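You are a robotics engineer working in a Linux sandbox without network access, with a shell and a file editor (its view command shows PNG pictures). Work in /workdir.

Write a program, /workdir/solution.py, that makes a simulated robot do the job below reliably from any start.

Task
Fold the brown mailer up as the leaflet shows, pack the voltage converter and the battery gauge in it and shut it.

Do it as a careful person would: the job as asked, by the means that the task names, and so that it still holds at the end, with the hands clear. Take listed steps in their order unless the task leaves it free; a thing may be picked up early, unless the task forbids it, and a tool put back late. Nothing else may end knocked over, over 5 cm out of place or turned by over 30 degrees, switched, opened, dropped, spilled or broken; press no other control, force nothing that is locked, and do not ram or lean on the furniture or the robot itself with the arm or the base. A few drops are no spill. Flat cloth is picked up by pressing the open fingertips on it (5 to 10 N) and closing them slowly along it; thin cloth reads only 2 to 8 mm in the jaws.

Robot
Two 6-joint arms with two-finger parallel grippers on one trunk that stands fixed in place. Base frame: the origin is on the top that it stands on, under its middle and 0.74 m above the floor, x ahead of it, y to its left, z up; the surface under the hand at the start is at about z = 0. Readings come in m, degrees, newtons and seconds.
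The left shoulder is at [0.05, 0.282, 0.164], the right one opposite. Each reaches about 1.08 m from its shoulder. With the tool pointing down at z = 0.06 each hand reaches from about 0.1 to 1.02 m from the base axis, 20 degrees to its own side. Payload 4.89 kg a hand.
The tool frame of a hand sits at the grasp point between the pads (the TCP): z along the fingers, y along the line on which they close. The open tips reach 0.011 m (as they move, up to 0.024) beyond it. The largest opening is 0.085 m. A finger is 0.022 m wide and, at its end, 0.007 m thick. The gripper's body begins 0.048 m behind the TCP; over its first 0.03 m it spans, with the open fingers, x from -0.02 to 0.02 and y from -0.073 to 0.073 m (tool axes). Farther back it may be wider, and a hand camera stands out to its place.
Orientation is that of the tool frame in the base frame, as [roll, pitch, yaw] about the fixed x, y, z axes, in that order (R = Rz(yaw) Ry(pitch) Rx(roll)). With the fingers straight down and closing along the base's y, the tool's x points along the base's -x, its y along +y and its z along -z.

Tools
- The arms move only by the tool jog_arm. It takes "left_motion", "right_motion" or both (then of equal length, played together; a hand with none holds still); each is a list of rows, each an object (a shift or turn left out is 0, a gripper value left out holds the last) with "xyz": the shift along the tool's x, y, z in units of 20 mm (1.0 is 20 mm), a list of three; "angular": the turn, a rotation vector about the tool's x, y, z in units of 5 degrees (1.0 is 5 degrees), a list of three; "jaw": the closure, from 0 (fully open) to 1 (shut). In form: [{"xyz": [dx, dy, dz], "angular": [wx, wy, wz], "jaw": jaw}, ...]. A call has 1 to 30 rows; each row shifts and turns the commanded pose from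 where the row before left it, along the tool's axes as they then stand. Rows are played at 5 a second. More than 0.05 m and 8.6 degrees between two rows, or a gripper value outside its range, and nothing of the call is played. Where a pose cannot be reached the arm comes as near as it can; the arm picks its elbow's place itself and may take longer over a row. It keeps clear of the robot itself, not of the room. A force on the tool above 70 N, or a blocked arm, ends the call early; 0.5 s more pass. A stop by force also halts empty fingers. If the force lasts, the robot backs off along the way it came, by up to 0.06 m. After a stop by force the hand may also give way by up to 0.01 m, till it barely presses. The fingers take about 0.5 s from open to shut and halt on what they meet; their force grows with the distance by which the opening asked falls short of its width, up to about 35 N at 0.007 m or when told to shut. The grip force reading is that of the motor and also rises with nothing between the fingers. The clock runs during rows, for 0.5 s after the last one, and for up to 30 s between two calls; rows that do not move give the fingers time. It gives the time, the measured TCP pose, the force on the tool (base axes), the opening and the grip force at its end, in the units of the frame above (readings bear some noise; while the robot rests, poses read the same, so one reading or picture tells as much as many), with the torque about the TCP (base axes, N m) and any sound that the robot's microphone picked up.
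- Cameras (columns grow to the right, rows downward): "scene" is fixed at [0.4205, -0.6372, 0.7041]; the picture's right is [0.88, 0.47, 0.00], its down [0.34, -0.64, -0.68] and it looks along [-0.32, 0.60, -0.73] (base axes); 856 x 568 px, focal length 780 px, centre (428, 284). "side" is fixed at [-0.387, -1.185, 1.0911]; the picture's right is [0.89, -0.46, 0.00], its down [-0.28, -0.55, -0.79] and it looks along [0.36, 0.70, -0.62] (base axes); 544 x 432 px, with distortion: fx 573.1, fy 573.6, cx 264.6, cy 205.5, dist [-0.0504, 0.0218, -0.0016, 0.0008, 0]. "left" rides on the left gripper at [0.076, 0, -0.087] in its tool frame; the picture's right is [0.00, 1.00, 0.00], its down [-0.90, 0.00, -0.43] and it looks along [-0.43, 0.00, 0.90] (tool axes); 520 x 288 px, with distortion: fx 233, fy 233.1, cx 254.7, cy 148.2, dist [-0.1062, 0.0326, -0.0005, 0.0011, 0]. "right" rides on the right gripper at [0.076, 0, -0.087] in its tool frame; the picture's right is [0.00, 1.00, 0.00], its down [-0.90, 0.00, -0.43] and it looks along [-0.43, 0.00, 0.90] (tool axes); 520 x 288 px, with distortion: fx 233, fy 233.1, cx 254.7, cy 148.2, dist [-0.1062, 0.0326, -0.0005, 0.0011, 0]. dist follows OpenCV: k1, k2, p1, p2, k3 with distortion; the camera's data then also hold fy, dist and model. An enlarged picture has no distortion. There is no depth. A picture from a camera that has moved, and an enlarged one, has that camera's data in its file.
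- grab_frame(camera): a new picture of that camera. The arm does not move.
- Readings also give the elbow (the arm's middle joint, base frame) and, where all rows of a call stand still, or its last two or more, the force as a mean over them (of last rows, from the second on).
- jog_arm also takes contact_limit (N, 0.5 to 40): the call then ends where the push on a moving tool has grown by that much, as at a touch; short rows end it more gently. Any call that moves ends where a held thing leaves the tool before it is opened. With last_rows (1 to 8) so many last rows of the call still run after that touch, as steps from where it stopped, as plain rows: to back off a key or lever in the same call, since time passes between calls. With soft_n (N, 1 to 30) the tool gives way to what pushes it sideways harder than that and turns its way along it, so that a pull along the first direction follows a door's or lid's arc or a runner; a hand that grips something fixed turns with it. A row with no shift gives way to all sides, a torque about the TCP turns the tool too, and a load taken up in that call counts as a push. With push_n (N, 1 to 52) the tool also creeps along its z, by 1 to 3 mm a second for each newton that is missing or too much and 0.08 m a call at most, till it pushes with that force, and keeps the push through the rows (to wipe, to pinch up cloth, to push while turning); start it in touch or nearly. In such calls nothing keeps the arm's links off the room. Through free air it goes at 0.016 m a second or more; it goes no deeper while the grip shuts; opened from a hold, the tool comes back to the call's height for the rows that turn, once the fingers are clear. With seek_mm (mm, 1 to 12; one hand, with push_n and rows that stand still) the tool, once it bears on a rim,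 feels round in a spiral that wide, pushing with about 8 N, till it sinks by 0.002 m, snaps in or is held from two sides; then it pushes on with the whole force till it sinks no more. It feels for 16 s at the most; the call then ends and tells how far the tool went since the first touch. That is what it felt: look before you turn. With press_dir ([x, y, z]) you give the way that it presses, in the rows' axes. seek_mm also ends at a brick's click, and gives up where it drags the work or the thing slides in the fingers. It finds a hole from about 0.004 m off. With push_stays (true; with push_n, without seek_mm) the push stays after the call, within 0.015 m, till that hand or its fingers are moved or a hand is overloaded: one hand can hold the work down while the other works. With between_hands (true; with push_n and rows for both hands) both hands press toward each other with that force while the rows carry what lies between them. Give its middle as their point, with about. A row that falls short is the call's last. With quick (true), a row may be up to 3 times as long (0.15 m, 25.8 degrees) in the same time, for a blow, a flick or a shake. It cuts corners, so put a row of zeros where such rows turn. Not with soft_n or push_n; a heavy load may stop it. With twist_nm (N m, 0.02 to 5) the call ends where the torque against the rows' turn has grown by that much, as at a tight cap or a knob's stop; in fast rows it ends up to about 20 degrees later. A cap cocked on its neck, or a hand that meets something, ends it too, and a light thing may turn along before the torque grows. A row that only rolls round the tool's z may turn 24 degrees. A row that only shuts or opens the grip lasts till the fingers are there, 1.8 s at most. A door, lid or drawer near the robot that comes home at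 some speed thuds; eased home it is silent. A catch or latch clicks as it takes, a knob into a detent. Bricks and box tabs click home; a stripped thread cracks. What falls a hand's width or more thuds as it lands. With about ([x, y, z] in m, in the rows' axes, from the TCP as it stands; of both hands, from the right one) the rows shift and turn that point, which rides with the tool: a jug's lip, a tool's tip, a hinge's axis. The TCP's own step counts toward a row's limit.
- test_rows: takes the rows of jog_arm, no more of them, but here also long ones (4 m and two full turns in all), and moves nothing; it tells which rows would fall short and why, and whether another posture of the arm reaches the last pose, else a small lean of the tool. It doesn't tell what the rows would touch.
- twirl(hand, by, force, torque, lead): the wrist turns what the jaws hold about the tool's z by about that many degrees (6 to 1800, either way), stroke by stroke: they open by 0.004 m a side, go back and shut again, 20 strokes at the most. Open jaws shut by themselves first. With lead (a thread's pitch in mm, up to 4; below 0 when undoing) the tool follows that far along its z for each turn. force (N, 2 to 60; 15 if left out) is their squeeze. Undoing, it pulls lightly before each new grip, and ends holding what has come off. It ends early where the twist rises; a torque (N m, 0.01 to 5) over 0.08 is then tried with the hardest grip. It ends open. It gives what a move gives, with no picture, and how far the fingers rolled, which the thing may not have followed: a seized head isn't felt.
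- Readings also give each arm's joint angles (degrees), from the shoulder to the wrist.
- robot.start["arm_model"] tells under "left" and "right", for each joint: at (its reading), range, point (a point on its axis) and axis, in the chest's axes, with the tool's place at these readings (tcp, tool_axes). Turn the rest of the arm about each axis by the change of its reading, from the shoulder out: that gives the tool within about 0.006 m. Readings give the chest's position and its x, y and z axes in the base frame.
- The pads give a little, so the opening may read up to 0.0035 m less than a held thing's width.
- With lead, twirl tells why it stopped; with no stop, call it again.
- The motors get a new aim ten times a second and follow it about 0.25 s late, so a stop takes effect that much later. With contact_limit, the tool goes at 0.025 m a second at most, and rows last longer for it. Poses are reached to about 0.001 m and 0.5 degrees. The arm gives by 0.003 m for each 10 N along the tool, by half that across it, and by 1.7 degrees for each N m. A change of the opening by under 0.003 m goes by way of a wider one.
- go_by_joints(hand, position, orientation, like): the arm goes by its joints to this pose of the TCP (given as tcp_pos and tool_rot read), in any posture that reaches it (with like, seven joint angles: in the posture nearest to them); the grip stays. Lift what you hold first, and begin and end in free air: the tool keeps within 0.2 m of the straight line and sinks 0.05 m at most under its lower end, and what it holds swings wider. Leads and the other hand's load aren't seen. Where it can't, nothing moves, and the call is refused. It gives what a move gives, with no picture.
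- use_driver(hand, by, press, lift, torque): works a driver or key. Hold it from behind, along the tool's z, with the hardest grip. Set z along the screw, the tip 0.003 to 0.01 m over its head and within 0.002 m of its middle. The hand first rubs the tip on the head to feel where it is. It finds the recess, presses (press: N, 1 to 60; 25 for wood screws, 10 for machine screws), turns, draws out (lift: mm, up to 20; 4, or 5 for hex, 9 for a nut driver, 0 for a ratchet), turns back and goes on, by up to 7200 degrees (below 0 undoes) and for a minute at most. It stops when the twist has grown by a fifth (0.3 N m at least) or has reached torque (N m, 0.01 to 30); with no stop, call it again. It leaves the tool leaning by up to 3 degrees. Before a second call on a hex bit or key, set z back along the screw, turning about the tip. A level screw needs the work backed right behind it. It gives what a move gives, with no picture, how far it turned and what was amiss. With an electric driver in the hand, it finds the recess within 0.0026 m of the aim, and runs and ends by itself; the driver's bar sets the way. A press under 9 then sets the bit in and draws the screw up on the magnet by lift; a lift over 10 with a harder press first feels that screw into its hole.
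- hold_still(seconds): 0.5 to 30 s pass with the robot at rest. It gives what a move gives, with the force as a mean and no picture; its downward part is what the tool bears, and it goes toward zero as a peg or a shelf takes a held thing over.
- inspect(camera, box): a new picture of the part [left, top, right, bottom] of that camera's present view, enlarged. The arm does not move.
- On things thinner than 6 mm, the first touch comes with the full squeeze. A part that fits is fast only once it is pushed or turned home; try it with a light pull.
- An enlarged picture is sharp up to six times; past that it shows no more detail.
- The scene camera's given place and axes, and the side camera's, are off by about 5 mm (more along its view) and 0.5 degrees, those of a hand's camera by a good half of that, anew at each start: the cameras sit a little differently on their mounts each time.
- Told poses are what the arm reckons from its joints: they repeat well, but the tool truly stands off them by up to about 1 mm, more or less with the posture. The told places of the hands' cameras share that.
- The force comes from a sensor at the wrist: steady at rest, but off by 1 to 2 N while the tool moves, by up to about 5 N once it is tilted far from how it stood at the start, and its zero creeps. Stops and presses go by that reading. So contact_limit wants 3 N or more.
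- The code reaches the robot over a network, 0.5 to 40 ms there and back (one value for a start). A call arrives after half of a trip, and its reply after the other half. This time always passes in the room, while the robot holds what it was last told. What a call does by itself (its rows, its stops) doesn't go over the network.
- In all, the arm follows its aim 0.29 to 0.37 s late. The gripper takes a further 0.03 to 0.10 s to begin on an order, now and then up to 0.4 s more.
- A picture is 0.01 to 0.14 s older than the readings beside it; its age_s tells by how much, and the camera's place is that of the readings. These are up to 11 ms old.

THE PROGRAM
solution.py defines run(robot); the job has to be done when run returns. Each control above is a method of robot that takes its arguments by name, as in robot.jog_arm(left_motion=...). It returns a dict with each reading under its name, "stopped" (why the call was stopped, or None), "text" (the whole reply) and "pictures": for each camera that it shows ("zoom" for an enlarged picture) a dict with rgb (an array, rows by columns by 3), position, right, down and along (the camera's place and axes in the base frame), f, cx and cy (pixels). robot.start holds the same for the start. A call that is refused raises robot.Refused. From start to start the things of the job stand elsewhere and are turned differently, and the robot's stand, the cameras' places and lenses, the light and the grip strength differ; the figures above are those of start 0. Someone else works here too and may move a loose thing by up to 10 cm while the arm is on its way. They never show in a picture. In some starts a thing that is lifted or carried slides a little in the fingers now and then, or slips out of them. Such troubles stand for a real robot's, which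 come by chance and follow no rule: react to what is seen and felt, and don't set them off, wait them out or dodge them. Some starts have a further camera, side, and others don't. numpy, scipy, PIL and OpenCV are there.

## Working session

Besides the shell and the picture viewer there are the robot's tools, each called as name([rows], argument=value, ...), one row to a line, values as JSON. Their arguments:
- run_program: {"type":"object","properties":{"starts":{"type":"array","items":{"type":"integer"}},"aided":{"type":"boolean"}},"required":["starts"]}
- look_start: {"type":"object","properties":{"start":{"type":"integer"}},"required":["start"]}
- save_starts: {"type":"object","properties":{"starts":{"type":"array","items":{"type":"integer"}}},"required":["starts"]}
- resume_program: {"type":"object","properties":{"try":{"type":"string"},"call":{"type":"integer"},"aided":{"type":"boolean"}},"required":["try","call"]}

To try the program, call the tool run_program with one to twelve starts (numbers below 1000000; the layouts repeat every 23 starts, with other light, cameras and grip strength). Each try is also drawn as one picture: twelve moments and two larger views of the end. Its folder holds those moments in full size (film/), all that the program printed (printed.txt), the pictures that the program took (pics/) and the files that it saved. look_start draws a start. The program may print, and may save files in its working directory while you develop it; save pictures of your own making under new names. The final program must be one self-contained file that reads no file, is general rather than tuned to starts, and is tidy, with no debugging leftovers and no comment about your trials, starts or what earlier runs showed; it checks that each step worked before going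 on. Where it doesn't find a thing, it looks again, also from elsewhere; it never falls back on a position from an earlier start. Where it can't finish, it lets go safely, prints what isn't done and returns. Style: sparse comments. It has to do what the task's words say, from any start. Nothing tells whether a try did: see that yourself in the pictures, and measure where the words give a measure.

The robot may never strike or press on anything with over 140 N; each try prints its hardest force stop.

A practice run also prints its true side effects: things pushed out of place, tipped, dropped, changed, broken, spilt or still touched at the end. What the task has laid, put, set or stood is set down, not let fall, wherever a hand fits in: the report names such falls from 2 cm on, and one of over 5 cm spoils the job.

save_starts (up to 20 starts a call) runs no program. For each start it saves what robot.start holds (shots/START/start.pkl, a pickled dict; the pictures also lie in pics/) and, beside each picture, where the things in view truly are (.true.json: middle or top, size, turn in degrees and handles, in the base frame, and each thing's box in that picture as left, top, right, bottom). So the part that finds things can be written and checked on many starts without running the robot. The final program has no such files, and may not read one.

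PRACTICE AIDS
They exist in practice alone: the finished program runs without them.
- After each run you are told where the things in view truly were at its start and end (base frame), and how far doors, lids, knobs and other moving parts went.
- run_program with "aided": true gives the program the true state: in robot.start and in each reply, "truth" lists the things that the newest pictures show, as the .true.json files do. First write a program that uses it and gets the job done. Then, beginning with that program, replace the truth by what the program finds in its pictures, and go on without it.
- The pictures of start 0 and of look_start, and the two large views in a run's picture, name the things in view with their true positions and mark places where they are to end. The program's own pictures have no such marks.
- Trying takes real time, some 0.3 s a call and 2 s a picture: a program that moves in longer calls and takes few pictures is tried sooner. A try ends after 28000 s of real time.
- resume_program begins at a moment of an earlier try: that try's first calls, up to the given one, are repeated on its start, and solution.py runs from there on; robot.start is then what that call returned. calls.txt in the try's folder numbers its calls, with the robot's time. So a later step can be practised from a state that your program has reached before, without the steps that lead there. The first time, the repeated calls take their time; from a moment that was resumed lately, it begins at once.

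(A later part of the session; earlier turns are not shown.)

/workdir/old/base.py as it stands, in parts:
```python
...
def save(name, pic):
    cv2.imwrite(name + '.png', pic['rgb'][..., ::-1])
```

```bash
cd /workdir; cmp solution.py old/final_v6.py && echo same; wc -l solution.py; ls runs/ | tail -12; ls runs/071_start154; for s in 154 156 146 159 151 157 148 142 145 158; do ls runs/071_start$s/pics/*.png | tail -3 | xargs -n1 basename | tr '\n' ' '; ls runs/071_start$s/film | tail -3 | tr '\n' ' '; echo; done
```

```text
same
2052 solution.py
070_start132
070_start133
071_start142
071_start145
071_start146
071_start148
071_start151
071_start154
071_start156
071_start157
071_start158
071_start159
calls.txt
film
film.png
pics
printed.txt
solution.py
675_right.png 697_left.png 702_right.png 09_1409s.png 10_1739s.png 11_2014s.png 
666_right.png 687_left.png 691_right.png 09_1432s.png 10_1693s.png 11_2033s.png 
626_right.png 649_left.png 653_right.png 09_1254s.png 10_1552s.png 11_1800s.png 
616_right.png 643_left.png 647_right.png 09_1314s.png 10_1536s.png 11_1839s.png 
625_left.png 646_left.png 651_right.png 09_1303s.png 10_1611s.png 11_1799s.png 
647_left.png 670_left.png 675_right.png 09_1266s.png 10_1567s.png 11_1820s.png 
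562_left.png 584_left.png 589_right.png 09_1157s.png 10_1361s.png 11_1622s.png 
650_right.png 652_right.png 655_right.png 09_1289s.png 10_1592s.png 11_1777s.png 
588_right.png 611_left.png 615_right.png 09_1161s.png 10_1434s.png 11_1687s.png 
593_left.png 616_left.png 620_right.png 09_1194s.png 10_1478s.png 11_1683s.png 
```

View /workdir/runs/071_start154/film.png

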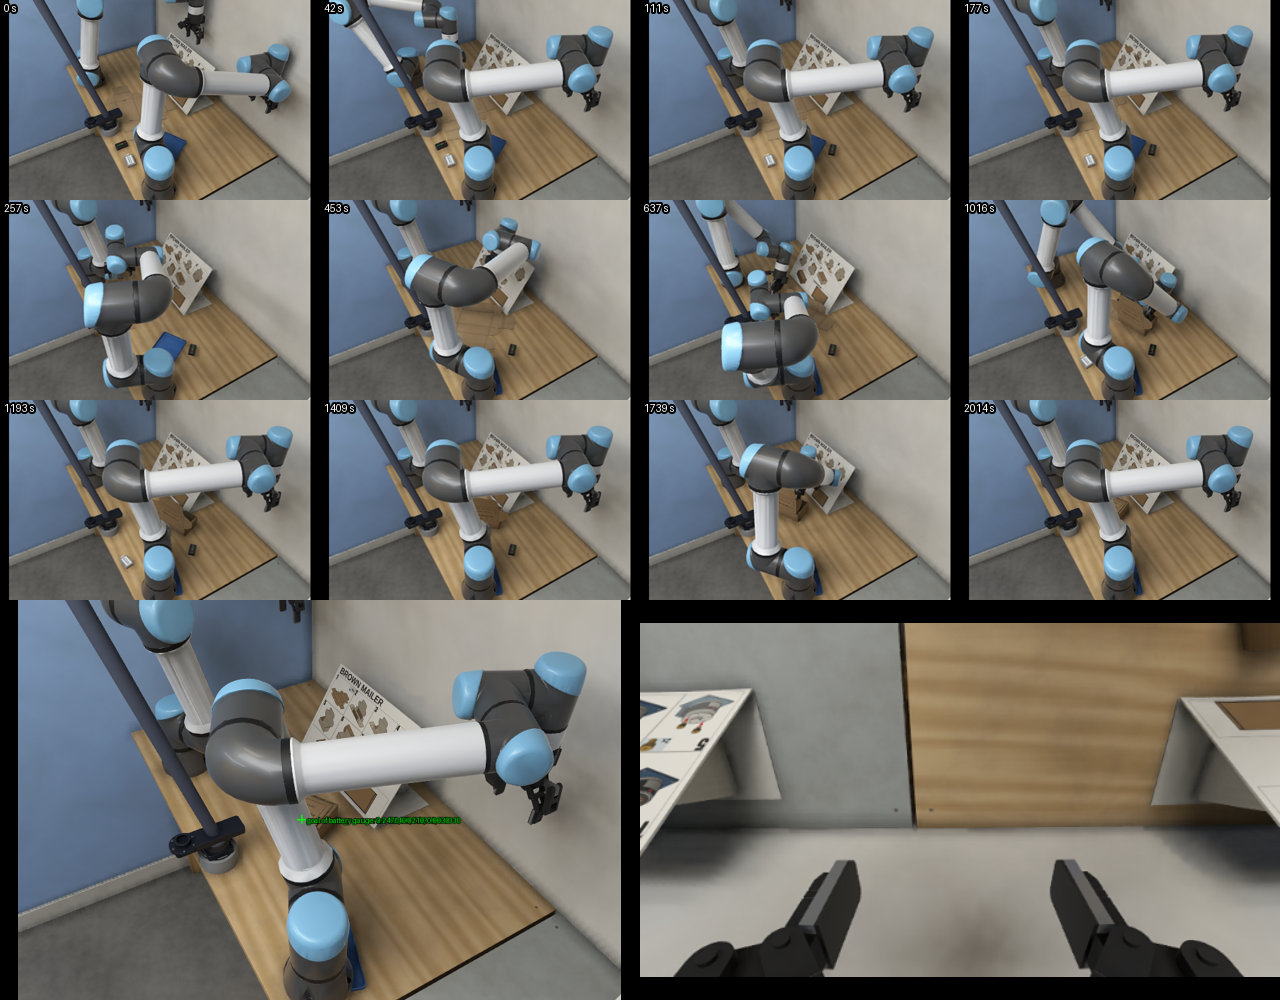

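```bash
cd /workdir; cat runs/071_start154/printed.txt | head -40; python3 - <<'E'
import glob
from PIL import Image, ImageDraw
S=[154,156,146,159,151,157,148,142,145,158]
W,H=520,288
im=Image.new('RGB',(W*4,H*5))
for i,s in enumerate(S):
    fs=sorted(glob.glob(f'runs/071_start{s}/pics/*.png'))[-2:]
    for j,f in enumerate(fs):
        p=Image.open(f).convert('RGB').resize((W,H))
        ImageDraw.Draw(p).text((5,5),f"{s} {f.split('/')[-1]}",fill=(255,255,0))
        im.paste(p,(((i%2)*2+j)*W,(i//2)*H))
im.save('/tmp/end071.png')
E
grep -n "" runs/071_start154/calls.txt | awk 'NR>60 && NR<220' | cut -c1-130 | head -170
```

```text
packing: a thing does not lie where it was
The mailer is folded, packed and shut.
61:61 178.2 s jog_arm
62:62 187.9 s jog_arm
63:63 188.7 s jog_arm
64:64 195.0 s jog_arm
65:65 195.8 s jog_arm
66:66 195.8 s grab_frame
67:67 197.7 s jog_arm
68:68 199.4 s jog_arm
69:69 201.2 s jog_arm
70:70 202.7 s jog_arm
71:71 204.7 s jog_arm
72:72 205.9 s jog_arm
73:73 209.0 s jog_arm
74:74 210.2 s jog_arm
75:75 212.0 s jog_arm
76:76 213.8 s jog_arm
77:77 215.7 s jog_arm
78:78 217.5 s jog_arm
79:79 219.3 s jog_arm
80:80 221.1 s jog_arm
81:81 223.0 s jog_arm
82:82 224.8 s jog_arm
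83:83 226.0 s jog_arm
84:84 232.7 s jog_arm
85:85 233.5 s jog_arm
86:86 239.4 s jog_arm
87:87 240.2 s jog_arm
88:88 244.7 s jog_arm
89:89 245.6 s jog_arm
90:90 245.6 s grab_frame
91:91 250.3 s jog_arm
92:92 251.1 s jog_arm
93:93 256.8 s jog_arm
94:94 257.6 s jog_arm
95:95 257.6 s grab_frame
96:96 263.6 s jog_arm
97:97 264.5 s jog_arm
98:98 274.1 s jog_arm
99:99 280.3 s jog_arm
100:100 281.1 s jog_arm
101:101 281.2 s grab_frame
102:102 283.1 s jog_arm
103:103 284.9 s jog_arm
104:104 286.7 s jog_arm
105:105 288.2 s jog_arm
106:106 293.9 s jog_arm
107:107 304.4 s hold_still
108:108 307.8 s jog_arm
109:109 309.0 s jog_arm
110:110 316.4 s jog_arm
111:111 322.8 s jog_arm
112:112 323.6 s jog_arm
113:113 328.1 s jog_arm
114:114 328.1 s grab_frame
115:115 333.0 s jog_arm
116:116 333.8 s jog_arm
117:117 339.6 s jog_arm
118:118 340.4 s jog_arm
119:119 340.4 s grab_frame
120:120 346.3 s jog_arm
121:121 347.1 s jog_arm
122:122 373.8 s jog_arm
123:123 374.6 s jog_arm
124:124 374.6 s grab_frame
125:125 378.5 s jog_arm
126:126 380.1 s jog_arm
127:127 386.7 s jog_arm
128:128 390.0 s jog_arm
129:129 391.2 s jog_arm
130:130 392.4 s jog_arm
131:131 398.1 s jog_arm
132:132 398.9 s jog_arm
133:133 398.9 s grab_frame
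134:134 404.2 s jog_arm
135:135 410.7 s jog_arm
136:136 410.7 s grab_frame
137:137 417.5 s jog_arm
138:138 426.5 s jog_arm
139:139 427.3 s jog_arm
140:140 427.3 s grab_frame
141:141 431.7 s jog_arm
142:142 433.0 s jog_arm
143:143 435.2 s jog_arm
144:144 436.4 s jog_arm
145:145 437.6 s jog_arm
146:146 440.1 s jog_arm
147:147 440.9 s jog_arm
148:148 440.9 s grab_frame
149:149 446.1 s jog_arm
150:150 446.9 s jog_arm
151:151 453.2 s jog_arm
152:152 453.2 s grab_frame
153:153 459.7 s jog_arm
154:154 467.7 s jog_arm
155:155 468.6 s jog_arm
156:156 468.6 s grab_frame
157:157 472.6 s jog_arm
158:158 473.9 s jog_arm
159:159 479.1 s jog_arm
160:160 480.0 s jog_arm
161:161 480.8 s jog_arm
162:162 482.6 s jog_arm
163:163 484.5 s jog_arm
164:164 489.7 s jog_arm
165:165 492.2 s hold_still
166:166 495.8 s jog_arm
167:167 497.0 s jog_arm
168:168 498.3 s jog_arm
169:169 499.5 s jog_arm
170:170 506.0 s jog_arm
171:171 506.8 s jog_arm
172:172 512.1 s jog_arm
173:173 512.9 s jog_arm
174:174 517.8 s jog_arm
175:175 517.8 s grab_frame
176:176 522.9 s jog_arm
177:177 523.7 s jog_arm
178:178 530.0 s jog_arm
179:179 530.0 s grab_frame
180:180 536.5 s jog_arm
181:181 537.3 s jog_arm
182:182 572.6 s jog_arm
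183:183 573.4 s jog_arm
184:184 573.4 s grab_frame
185:185 577.1 s jog_arm
186:186 578.3 s jog_arm
187:187 581.2 s jog_arm
188:188 582.4 s jog_arm
189:189 583.6 s jog_arm
190:190 586.1 s jog_arm
191:191 586.1 s grab_frame
192:192 590.6 s jog_arm
193:193 596.1 s jog_arm
194:194 597.0 s jog_arm
195:195 597.0 s grab_frame
196:196 602.8 s jog_arm
197:197 603.6 s jog_arm
198:198 611.4 s jog_arm
199:199 612.2 s jog_arm
200:200 612.2 s grab_frame
201:201 614.3 s jog_arm
202:202 616.1 s jog_arm
203:203 617.9 s jog_arm
204:204 625.4 s jog_arm
205:205 632.0 s jog_arm
206:206 632.8 s jog_arm
207:207 636.9 s jog_arm
208:208 643.5 s jog_arm
209:209 645.3 s jog_arm
210:210 647.8 s jog_arm
211:211 668.2 s hold_still
212:212 670.9 s jog_arm
213:213 672.1 s jog_arm
214:214 677.3 s jog_arm
215:215 678.1 s jog_arm
216:216 684.3 s jog_arm
217:217 688.4 s jog_arm
218:218 688.4 s grab_frame
219:219 692.7 s jog_arm
```

View /tmp/end071.png

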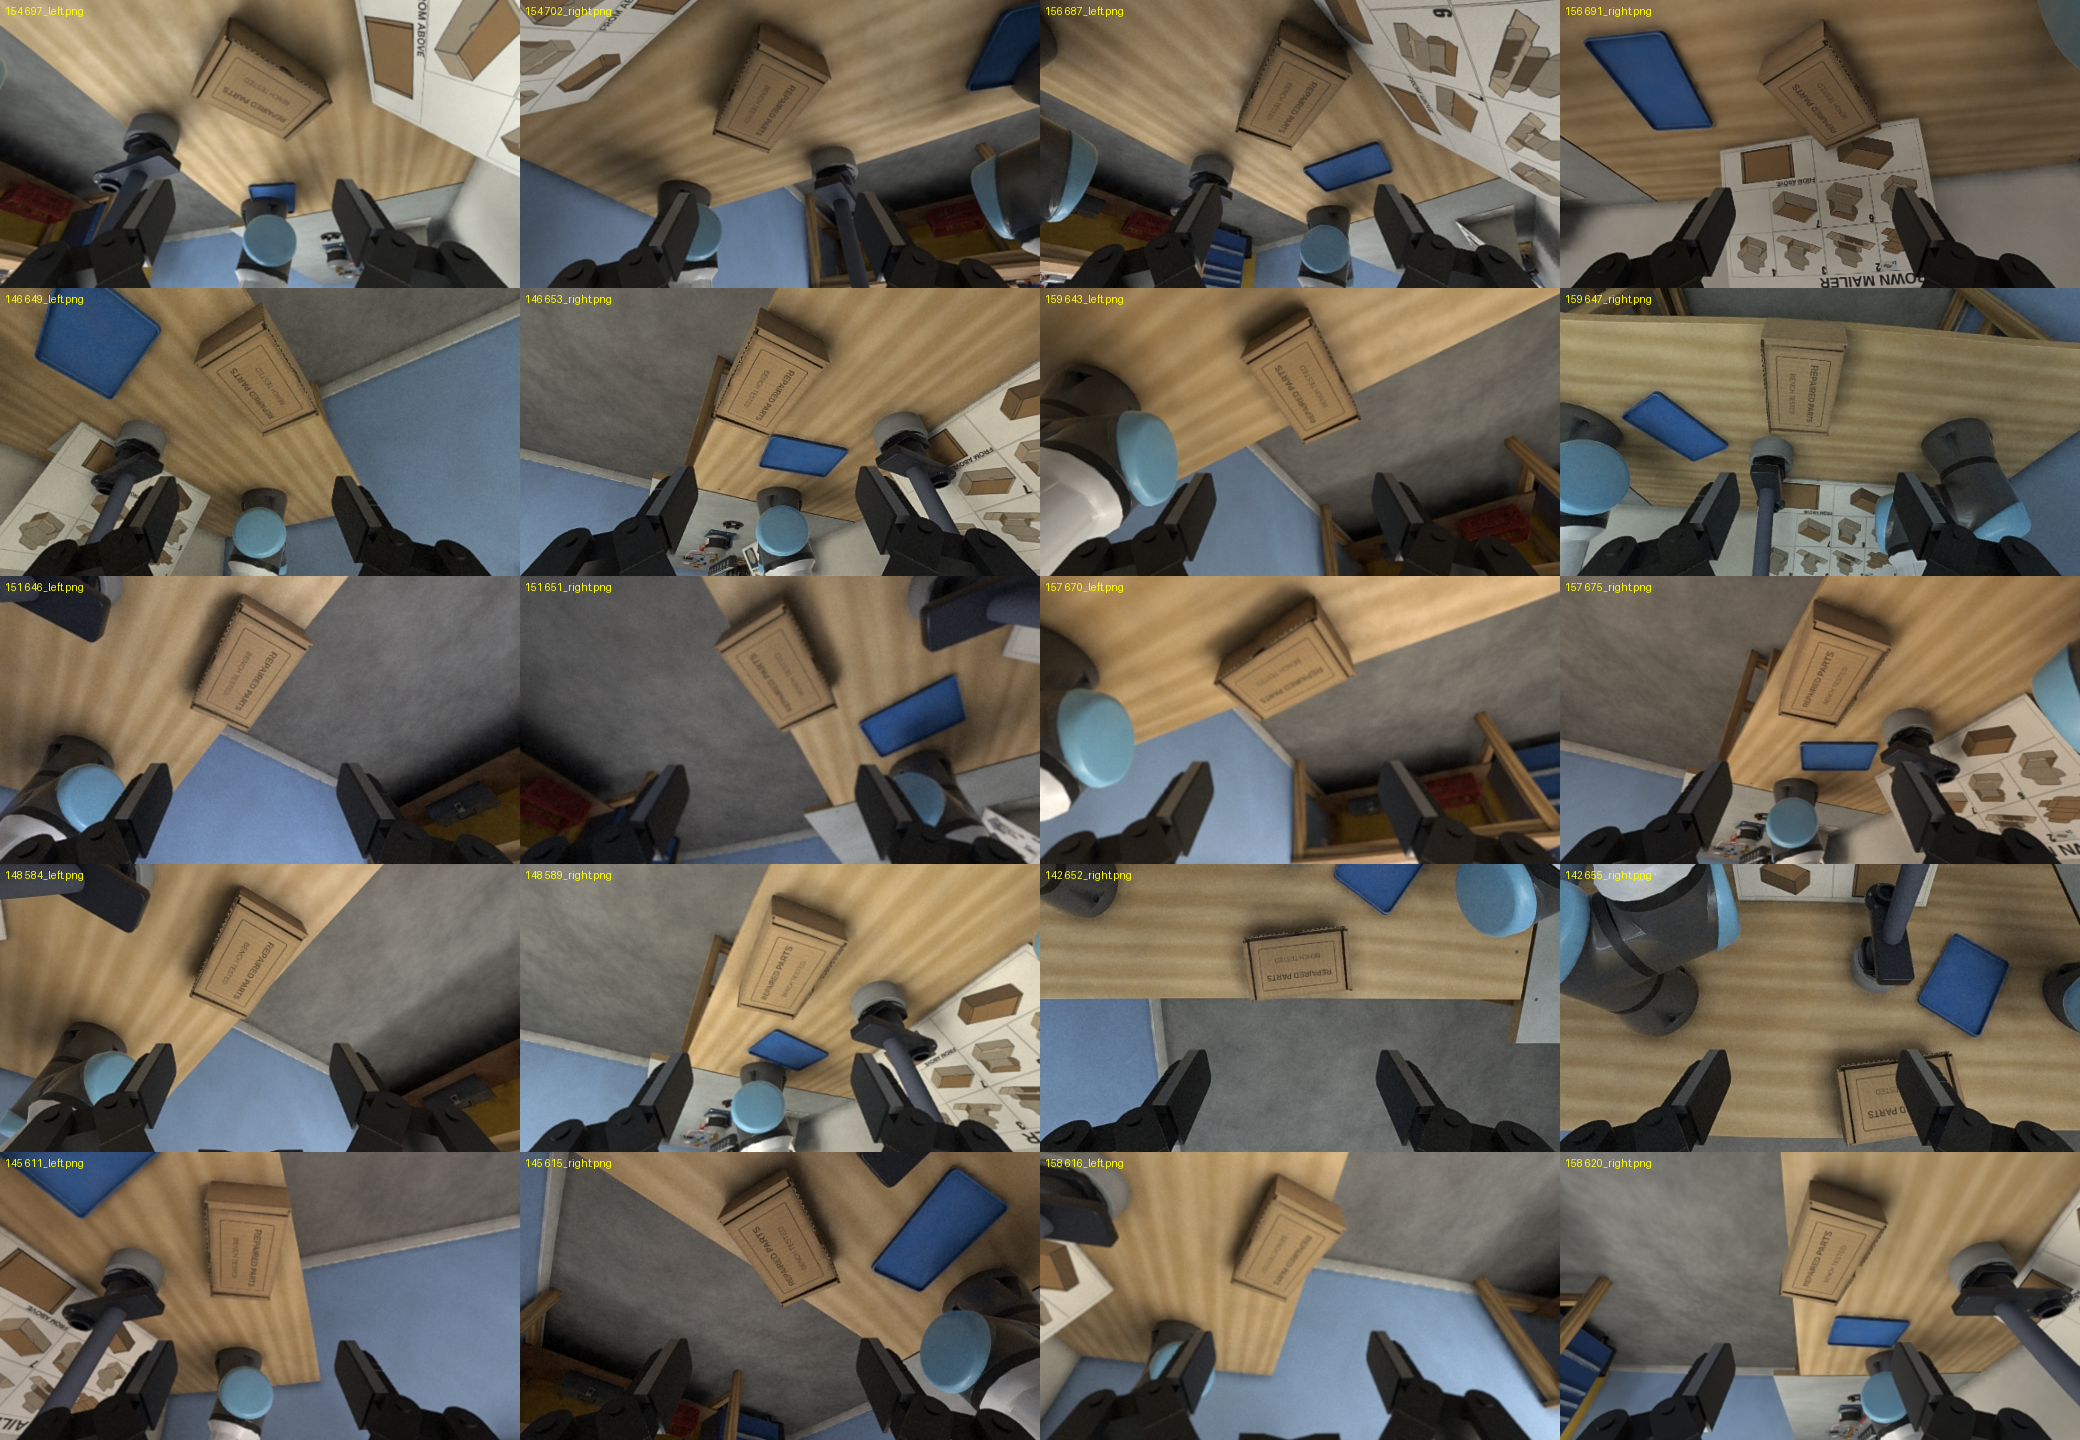

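```bash
cd /workdir; python3 - <<'E'
import glob
from PIL import Image, ImageDraw
fs=[f for f in sorted(glob.glob('runs/071_start154/pics/*.png')) if 88<=int(f.split('/')[-1][:3])<=157]
print(fs)
W,H=520,288
im=Image.new('RGB',(W*4,H*((len(fs)+3)//4)))
for i,f in enumerate(fs):
    p=Image.open(f).convert('RGB').resize((W,H))
    ImageDraw.Draw(p).text((5,5),f.split('/')[-1],fill=(255,255,0))
    im.paste(p,((i%4)*W,(i//4)*H))
im.save('/tmp/t154.png')
E
grep -n -i "tray" solution.py | head -60
```

```text
['runs/071_start154/pics/115_left.png', 'runs/071_start154/pics/121_right.png', 'runs/071_start154/pics/128_right.png', 'runs/071_start154/pics/143_left.png', 'runs/071_start154/pics/149_right.png', 'runs/071_start154/pics/155_left.png']
738:# ---- finding the other things by colour: wood is warm, the tray blue, all else neutral
741:THING_HEIGHT, TRAY_RIM = 0.017, 0.012
796:    """The table's extent, the leaflet and the tray, from views that cover them."""
808:        self.grid, self.leaflet, self.tray = (xs, ys), None, None
810:        self.find_tray(views)
844:    def find_tray(self, views):
846:        blue = mosaic(views, [self.tint(view) > 0.95 for view in views], xs, ys, [TRAY_RIM - 0.002]) > 0.5
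849:        trays = [block for block in blocks_in(blue, xs, ys) if (np.allclose(block.size, self.tray.size, atol=0.01) if self.tray else block.width > 0.06)]
850:        self.tray = max(trays, key=lambda block: block.width * block.length, default=self.tray)
896:        return np.vstack([leaflet, self.tray.balls(0.006, 0.006, hollow=True) if self.tray else NOTHING])
1112:def thing_grips(thing, slants, tray):
1113:    """Ways to grip a block across its width: above it and on it; over the tray's rim where no finger fits inside that."""
1115:    low = 0.0137 if tray and tray.covers(thing.centre) and not tray.covers(np.array(beside)).all() else 0.0065
1540:        """Keeps up with a leaflet or a tray that has been moved."""
1545:        self.bench.find_tray(views)
1859:        grips = itertools.product(SIDE, thing_grips(thing, slants, self.bench.tray))
1961:        card, tray = self.mailer.balls(), self.bench.tray
1962:        return [thing for thing in self.things.values() if not (tray and tray.covers(thing.centre))
```

View /tmp/t154.png

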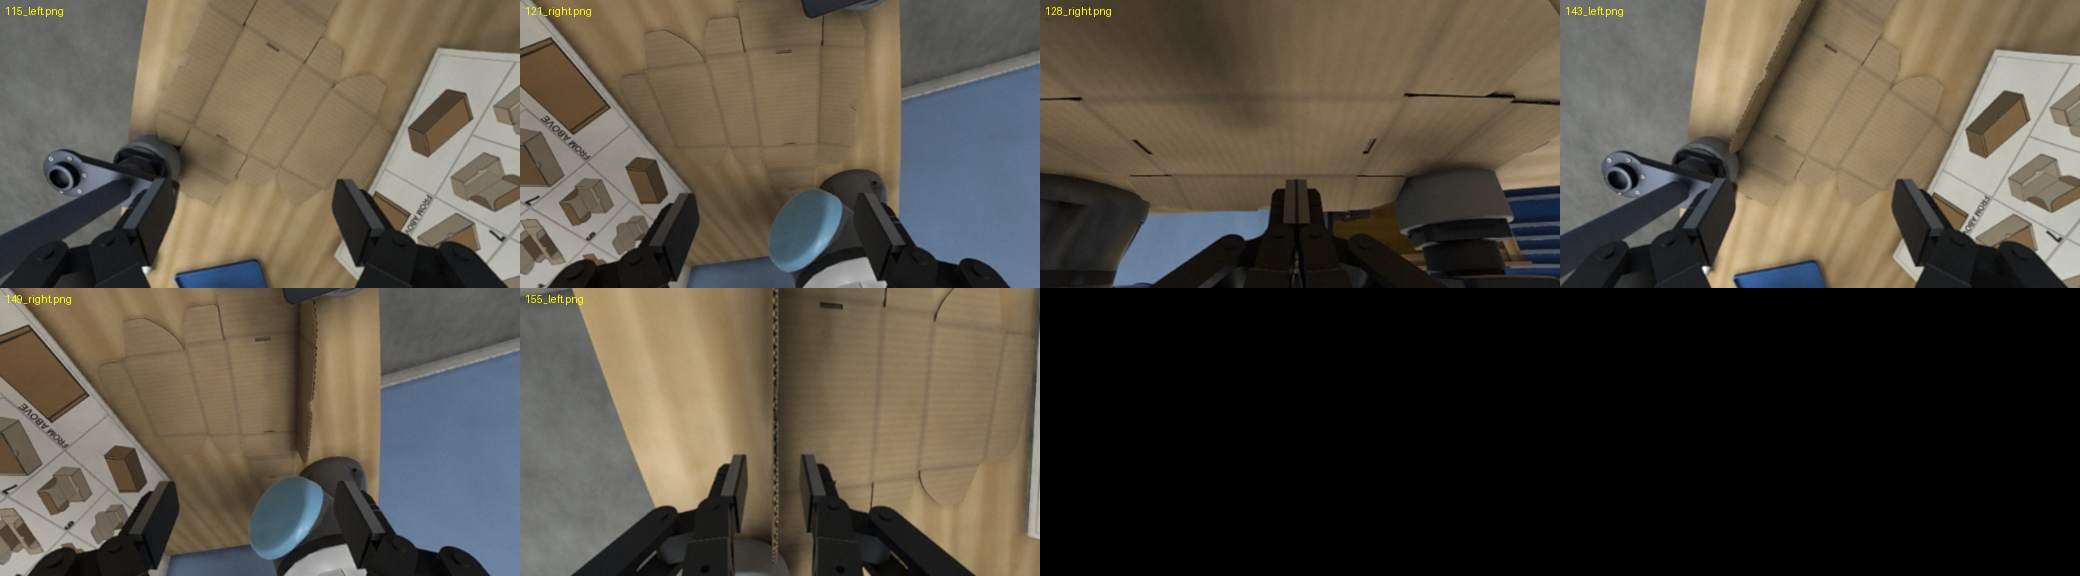

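```bash
cd /workdir; python3 - <<'E'
import glob
from PIL import Image, ImageDraw
fs=[f for f in sorted(glob.glob('runs/071_start154/pics/*.png')) if 158<=int(f.split('/')[-1][:3])<=250]
print(fs)
fs+= ['runs/071_start154/film/'+n for n in sorted(__import__('os').listdir('runs/071_start154/film'))[4:6]]
W,H=520,288
im=Image.new('RGB',(W*4,H*((len(fs)+3)//4)))
for i,f in enumerate(fs):
    p=Image.open(f).convert('RGB').resize((W,H))
    ImageDraw.Draw(p).text((5,5),f.split('/')[-1],fill=(255,255,0))
    im.paste(p,((i%4)*W,(i//4)*H))
im.save('/tmp/t154.png')
E
grep grab_frame runs/071_start154/calls.txt | head -34 | tr '\n' ';'; echo; ls runs/071_start154/pics/*.png | head -40 | xargs -n1 basename | tr '\n' ' '
```

```text
['runs/071_start154/pics/165_left.png', 'runs/071_start154/pics/168_right.png', 'runs/071_start154/pics/173_left.png', 'runs/071_start154/pics/181_left.png', 'runs/071_start154/pics/186_right.png', 'runs/071_start154/pics/190_left.png', 'runs/071_start154/pics/211_left.png', 'runs/071_start154/pics/215_right.png', 'runs/071_start154/pics/222_left.png', 'runs/071_start154/pics/229_left.png', 'runs/071_start154/pics/233_right.png', 'runs/071_start154/pics/239_left.png']
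3 7.3 s grab_frame;5 10.3 s grab_frame;7 13.0 s grab_frame;11 22.1 s grab_frame;13 25.1 s grab_frame;15 27.9 s grab_frame;18 41.9 s grab_frame;23 54.0 s grab_frame;27 86.5 s grab_frame;40 119.7 s grab_frame;47 135.2 s grab_frame;50 146.4 s grab_frame;55 160.1 s grab_frame;59 171.4 s grab_frame;66 195.8 s grab_frame;90 245.6 s grab_frame;95 257.6 s grab_frame;101 281.2 s grab_frame;114 328.1 s grab_frame;119 340.4 s grab_frame;124 374.6 s grab_frame;133 398.9 s grab_frame;136 410.7 s grab_frame;140 427.3 s grab_frame;148 440.9 s grab_frame;152 453.2 s grab_frame;156 468.6 s grab_frame;175 517.8 s grab_frame;179 530.0 s grab_frame;184 573.4 s grab_frame;191 586.1 s grab_frame;195 597.0 s grab_frame;200 612.2 s grab_frame;218 688.4 s grab_frame;
000_left.png 000_right.png 000_scene.png 000_side.png 004_left.png 006_left.png 009_left.png 014_right.png 017_right.png 019_right.png 024_left.png 031_right.png 037_right.png 055_left.png 063_left.png 067_right.png 073_left.png 078_right.png 087_right.png 115_left.png 121_right.png 128_right.png 143_left.png 149_right.png 155_left.png 165_left.png 168_right.png 173_left.png 181_left.png 186_right.png 190_left.png 211_left.png 215_right.png 222_left.png 229_left.png 233_right.png 239_left.png 259_left.png 264_right.png 269_left.png 
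```

View /tmp/t154.png

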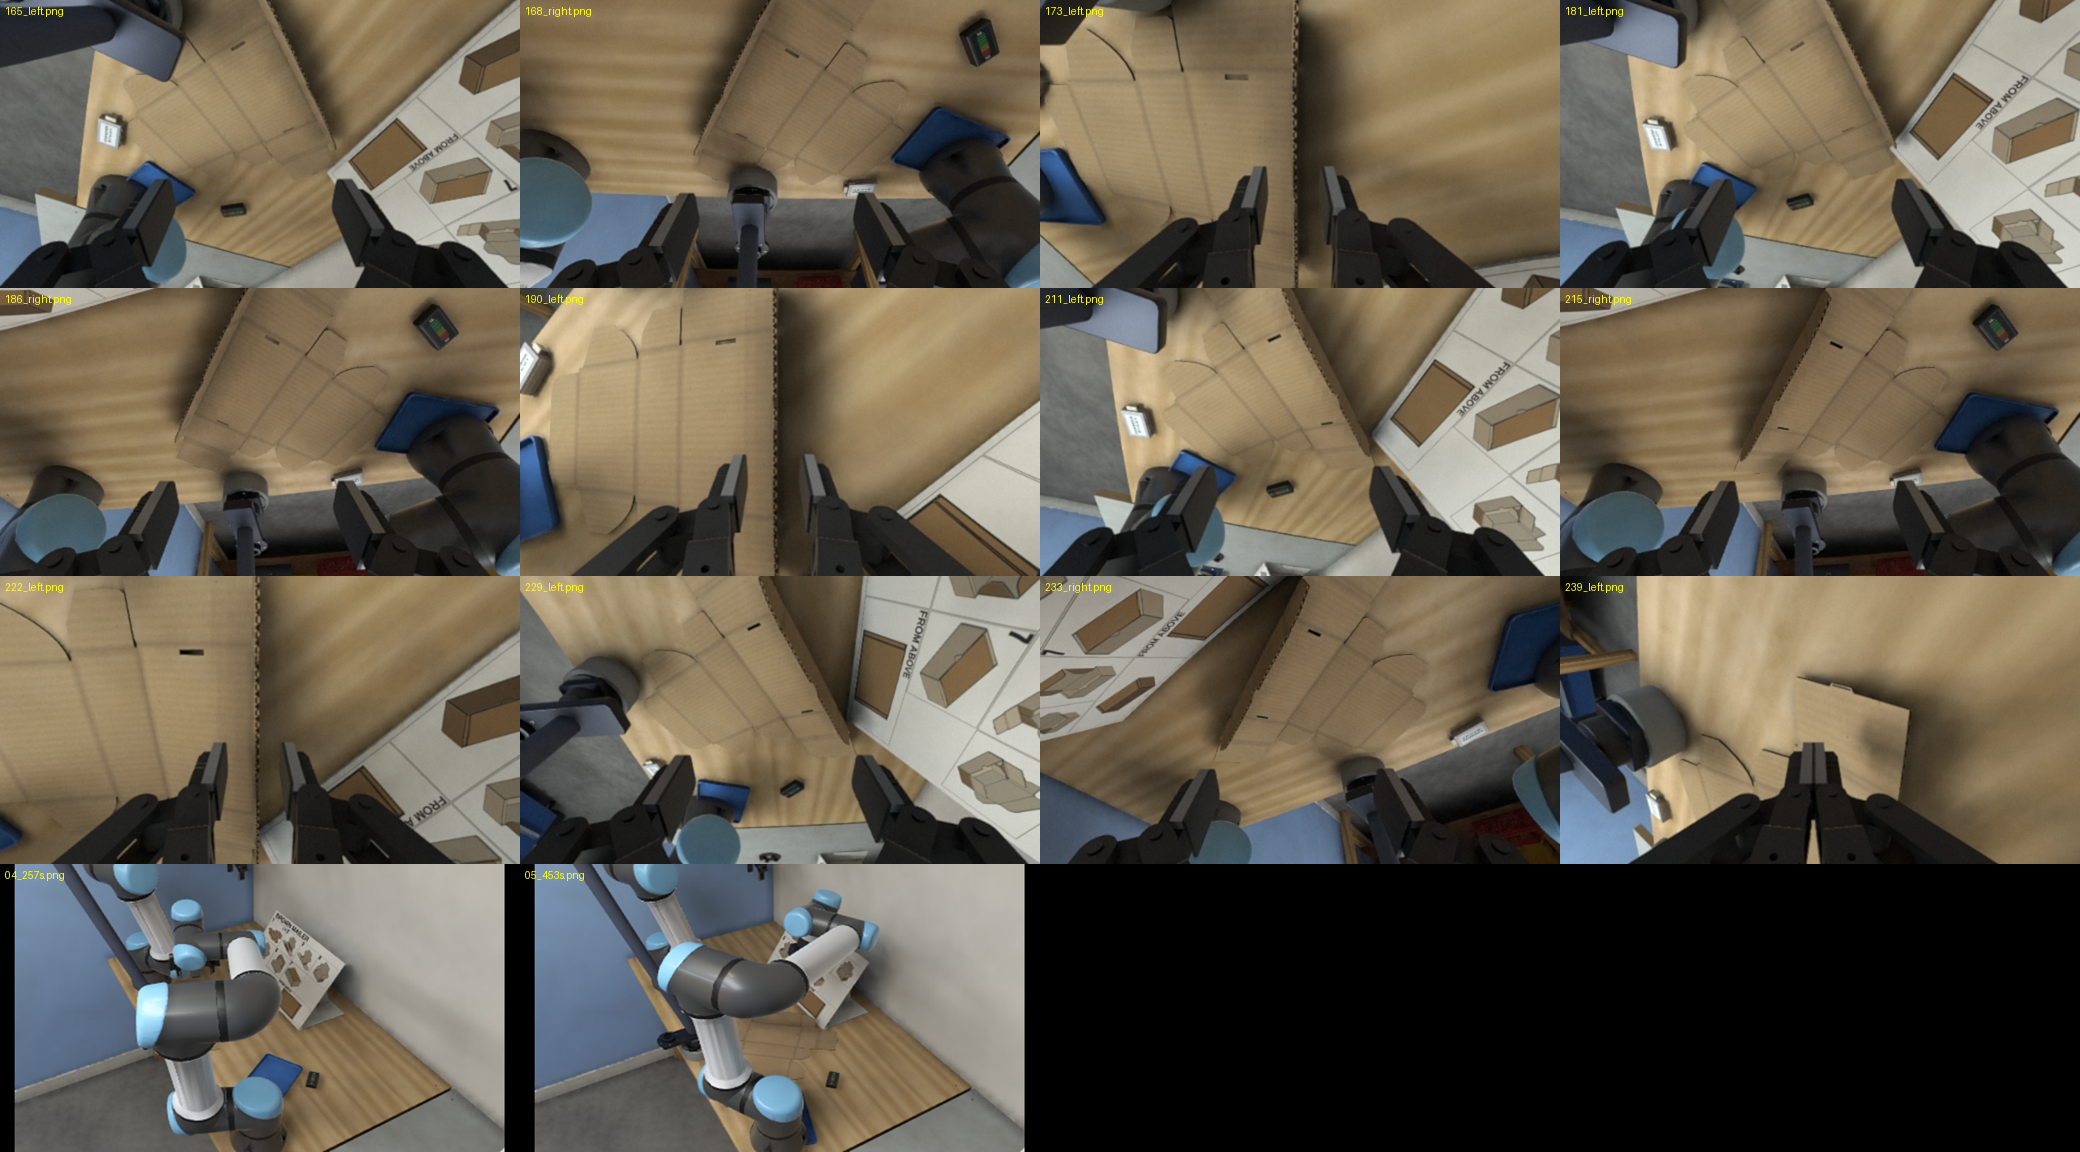

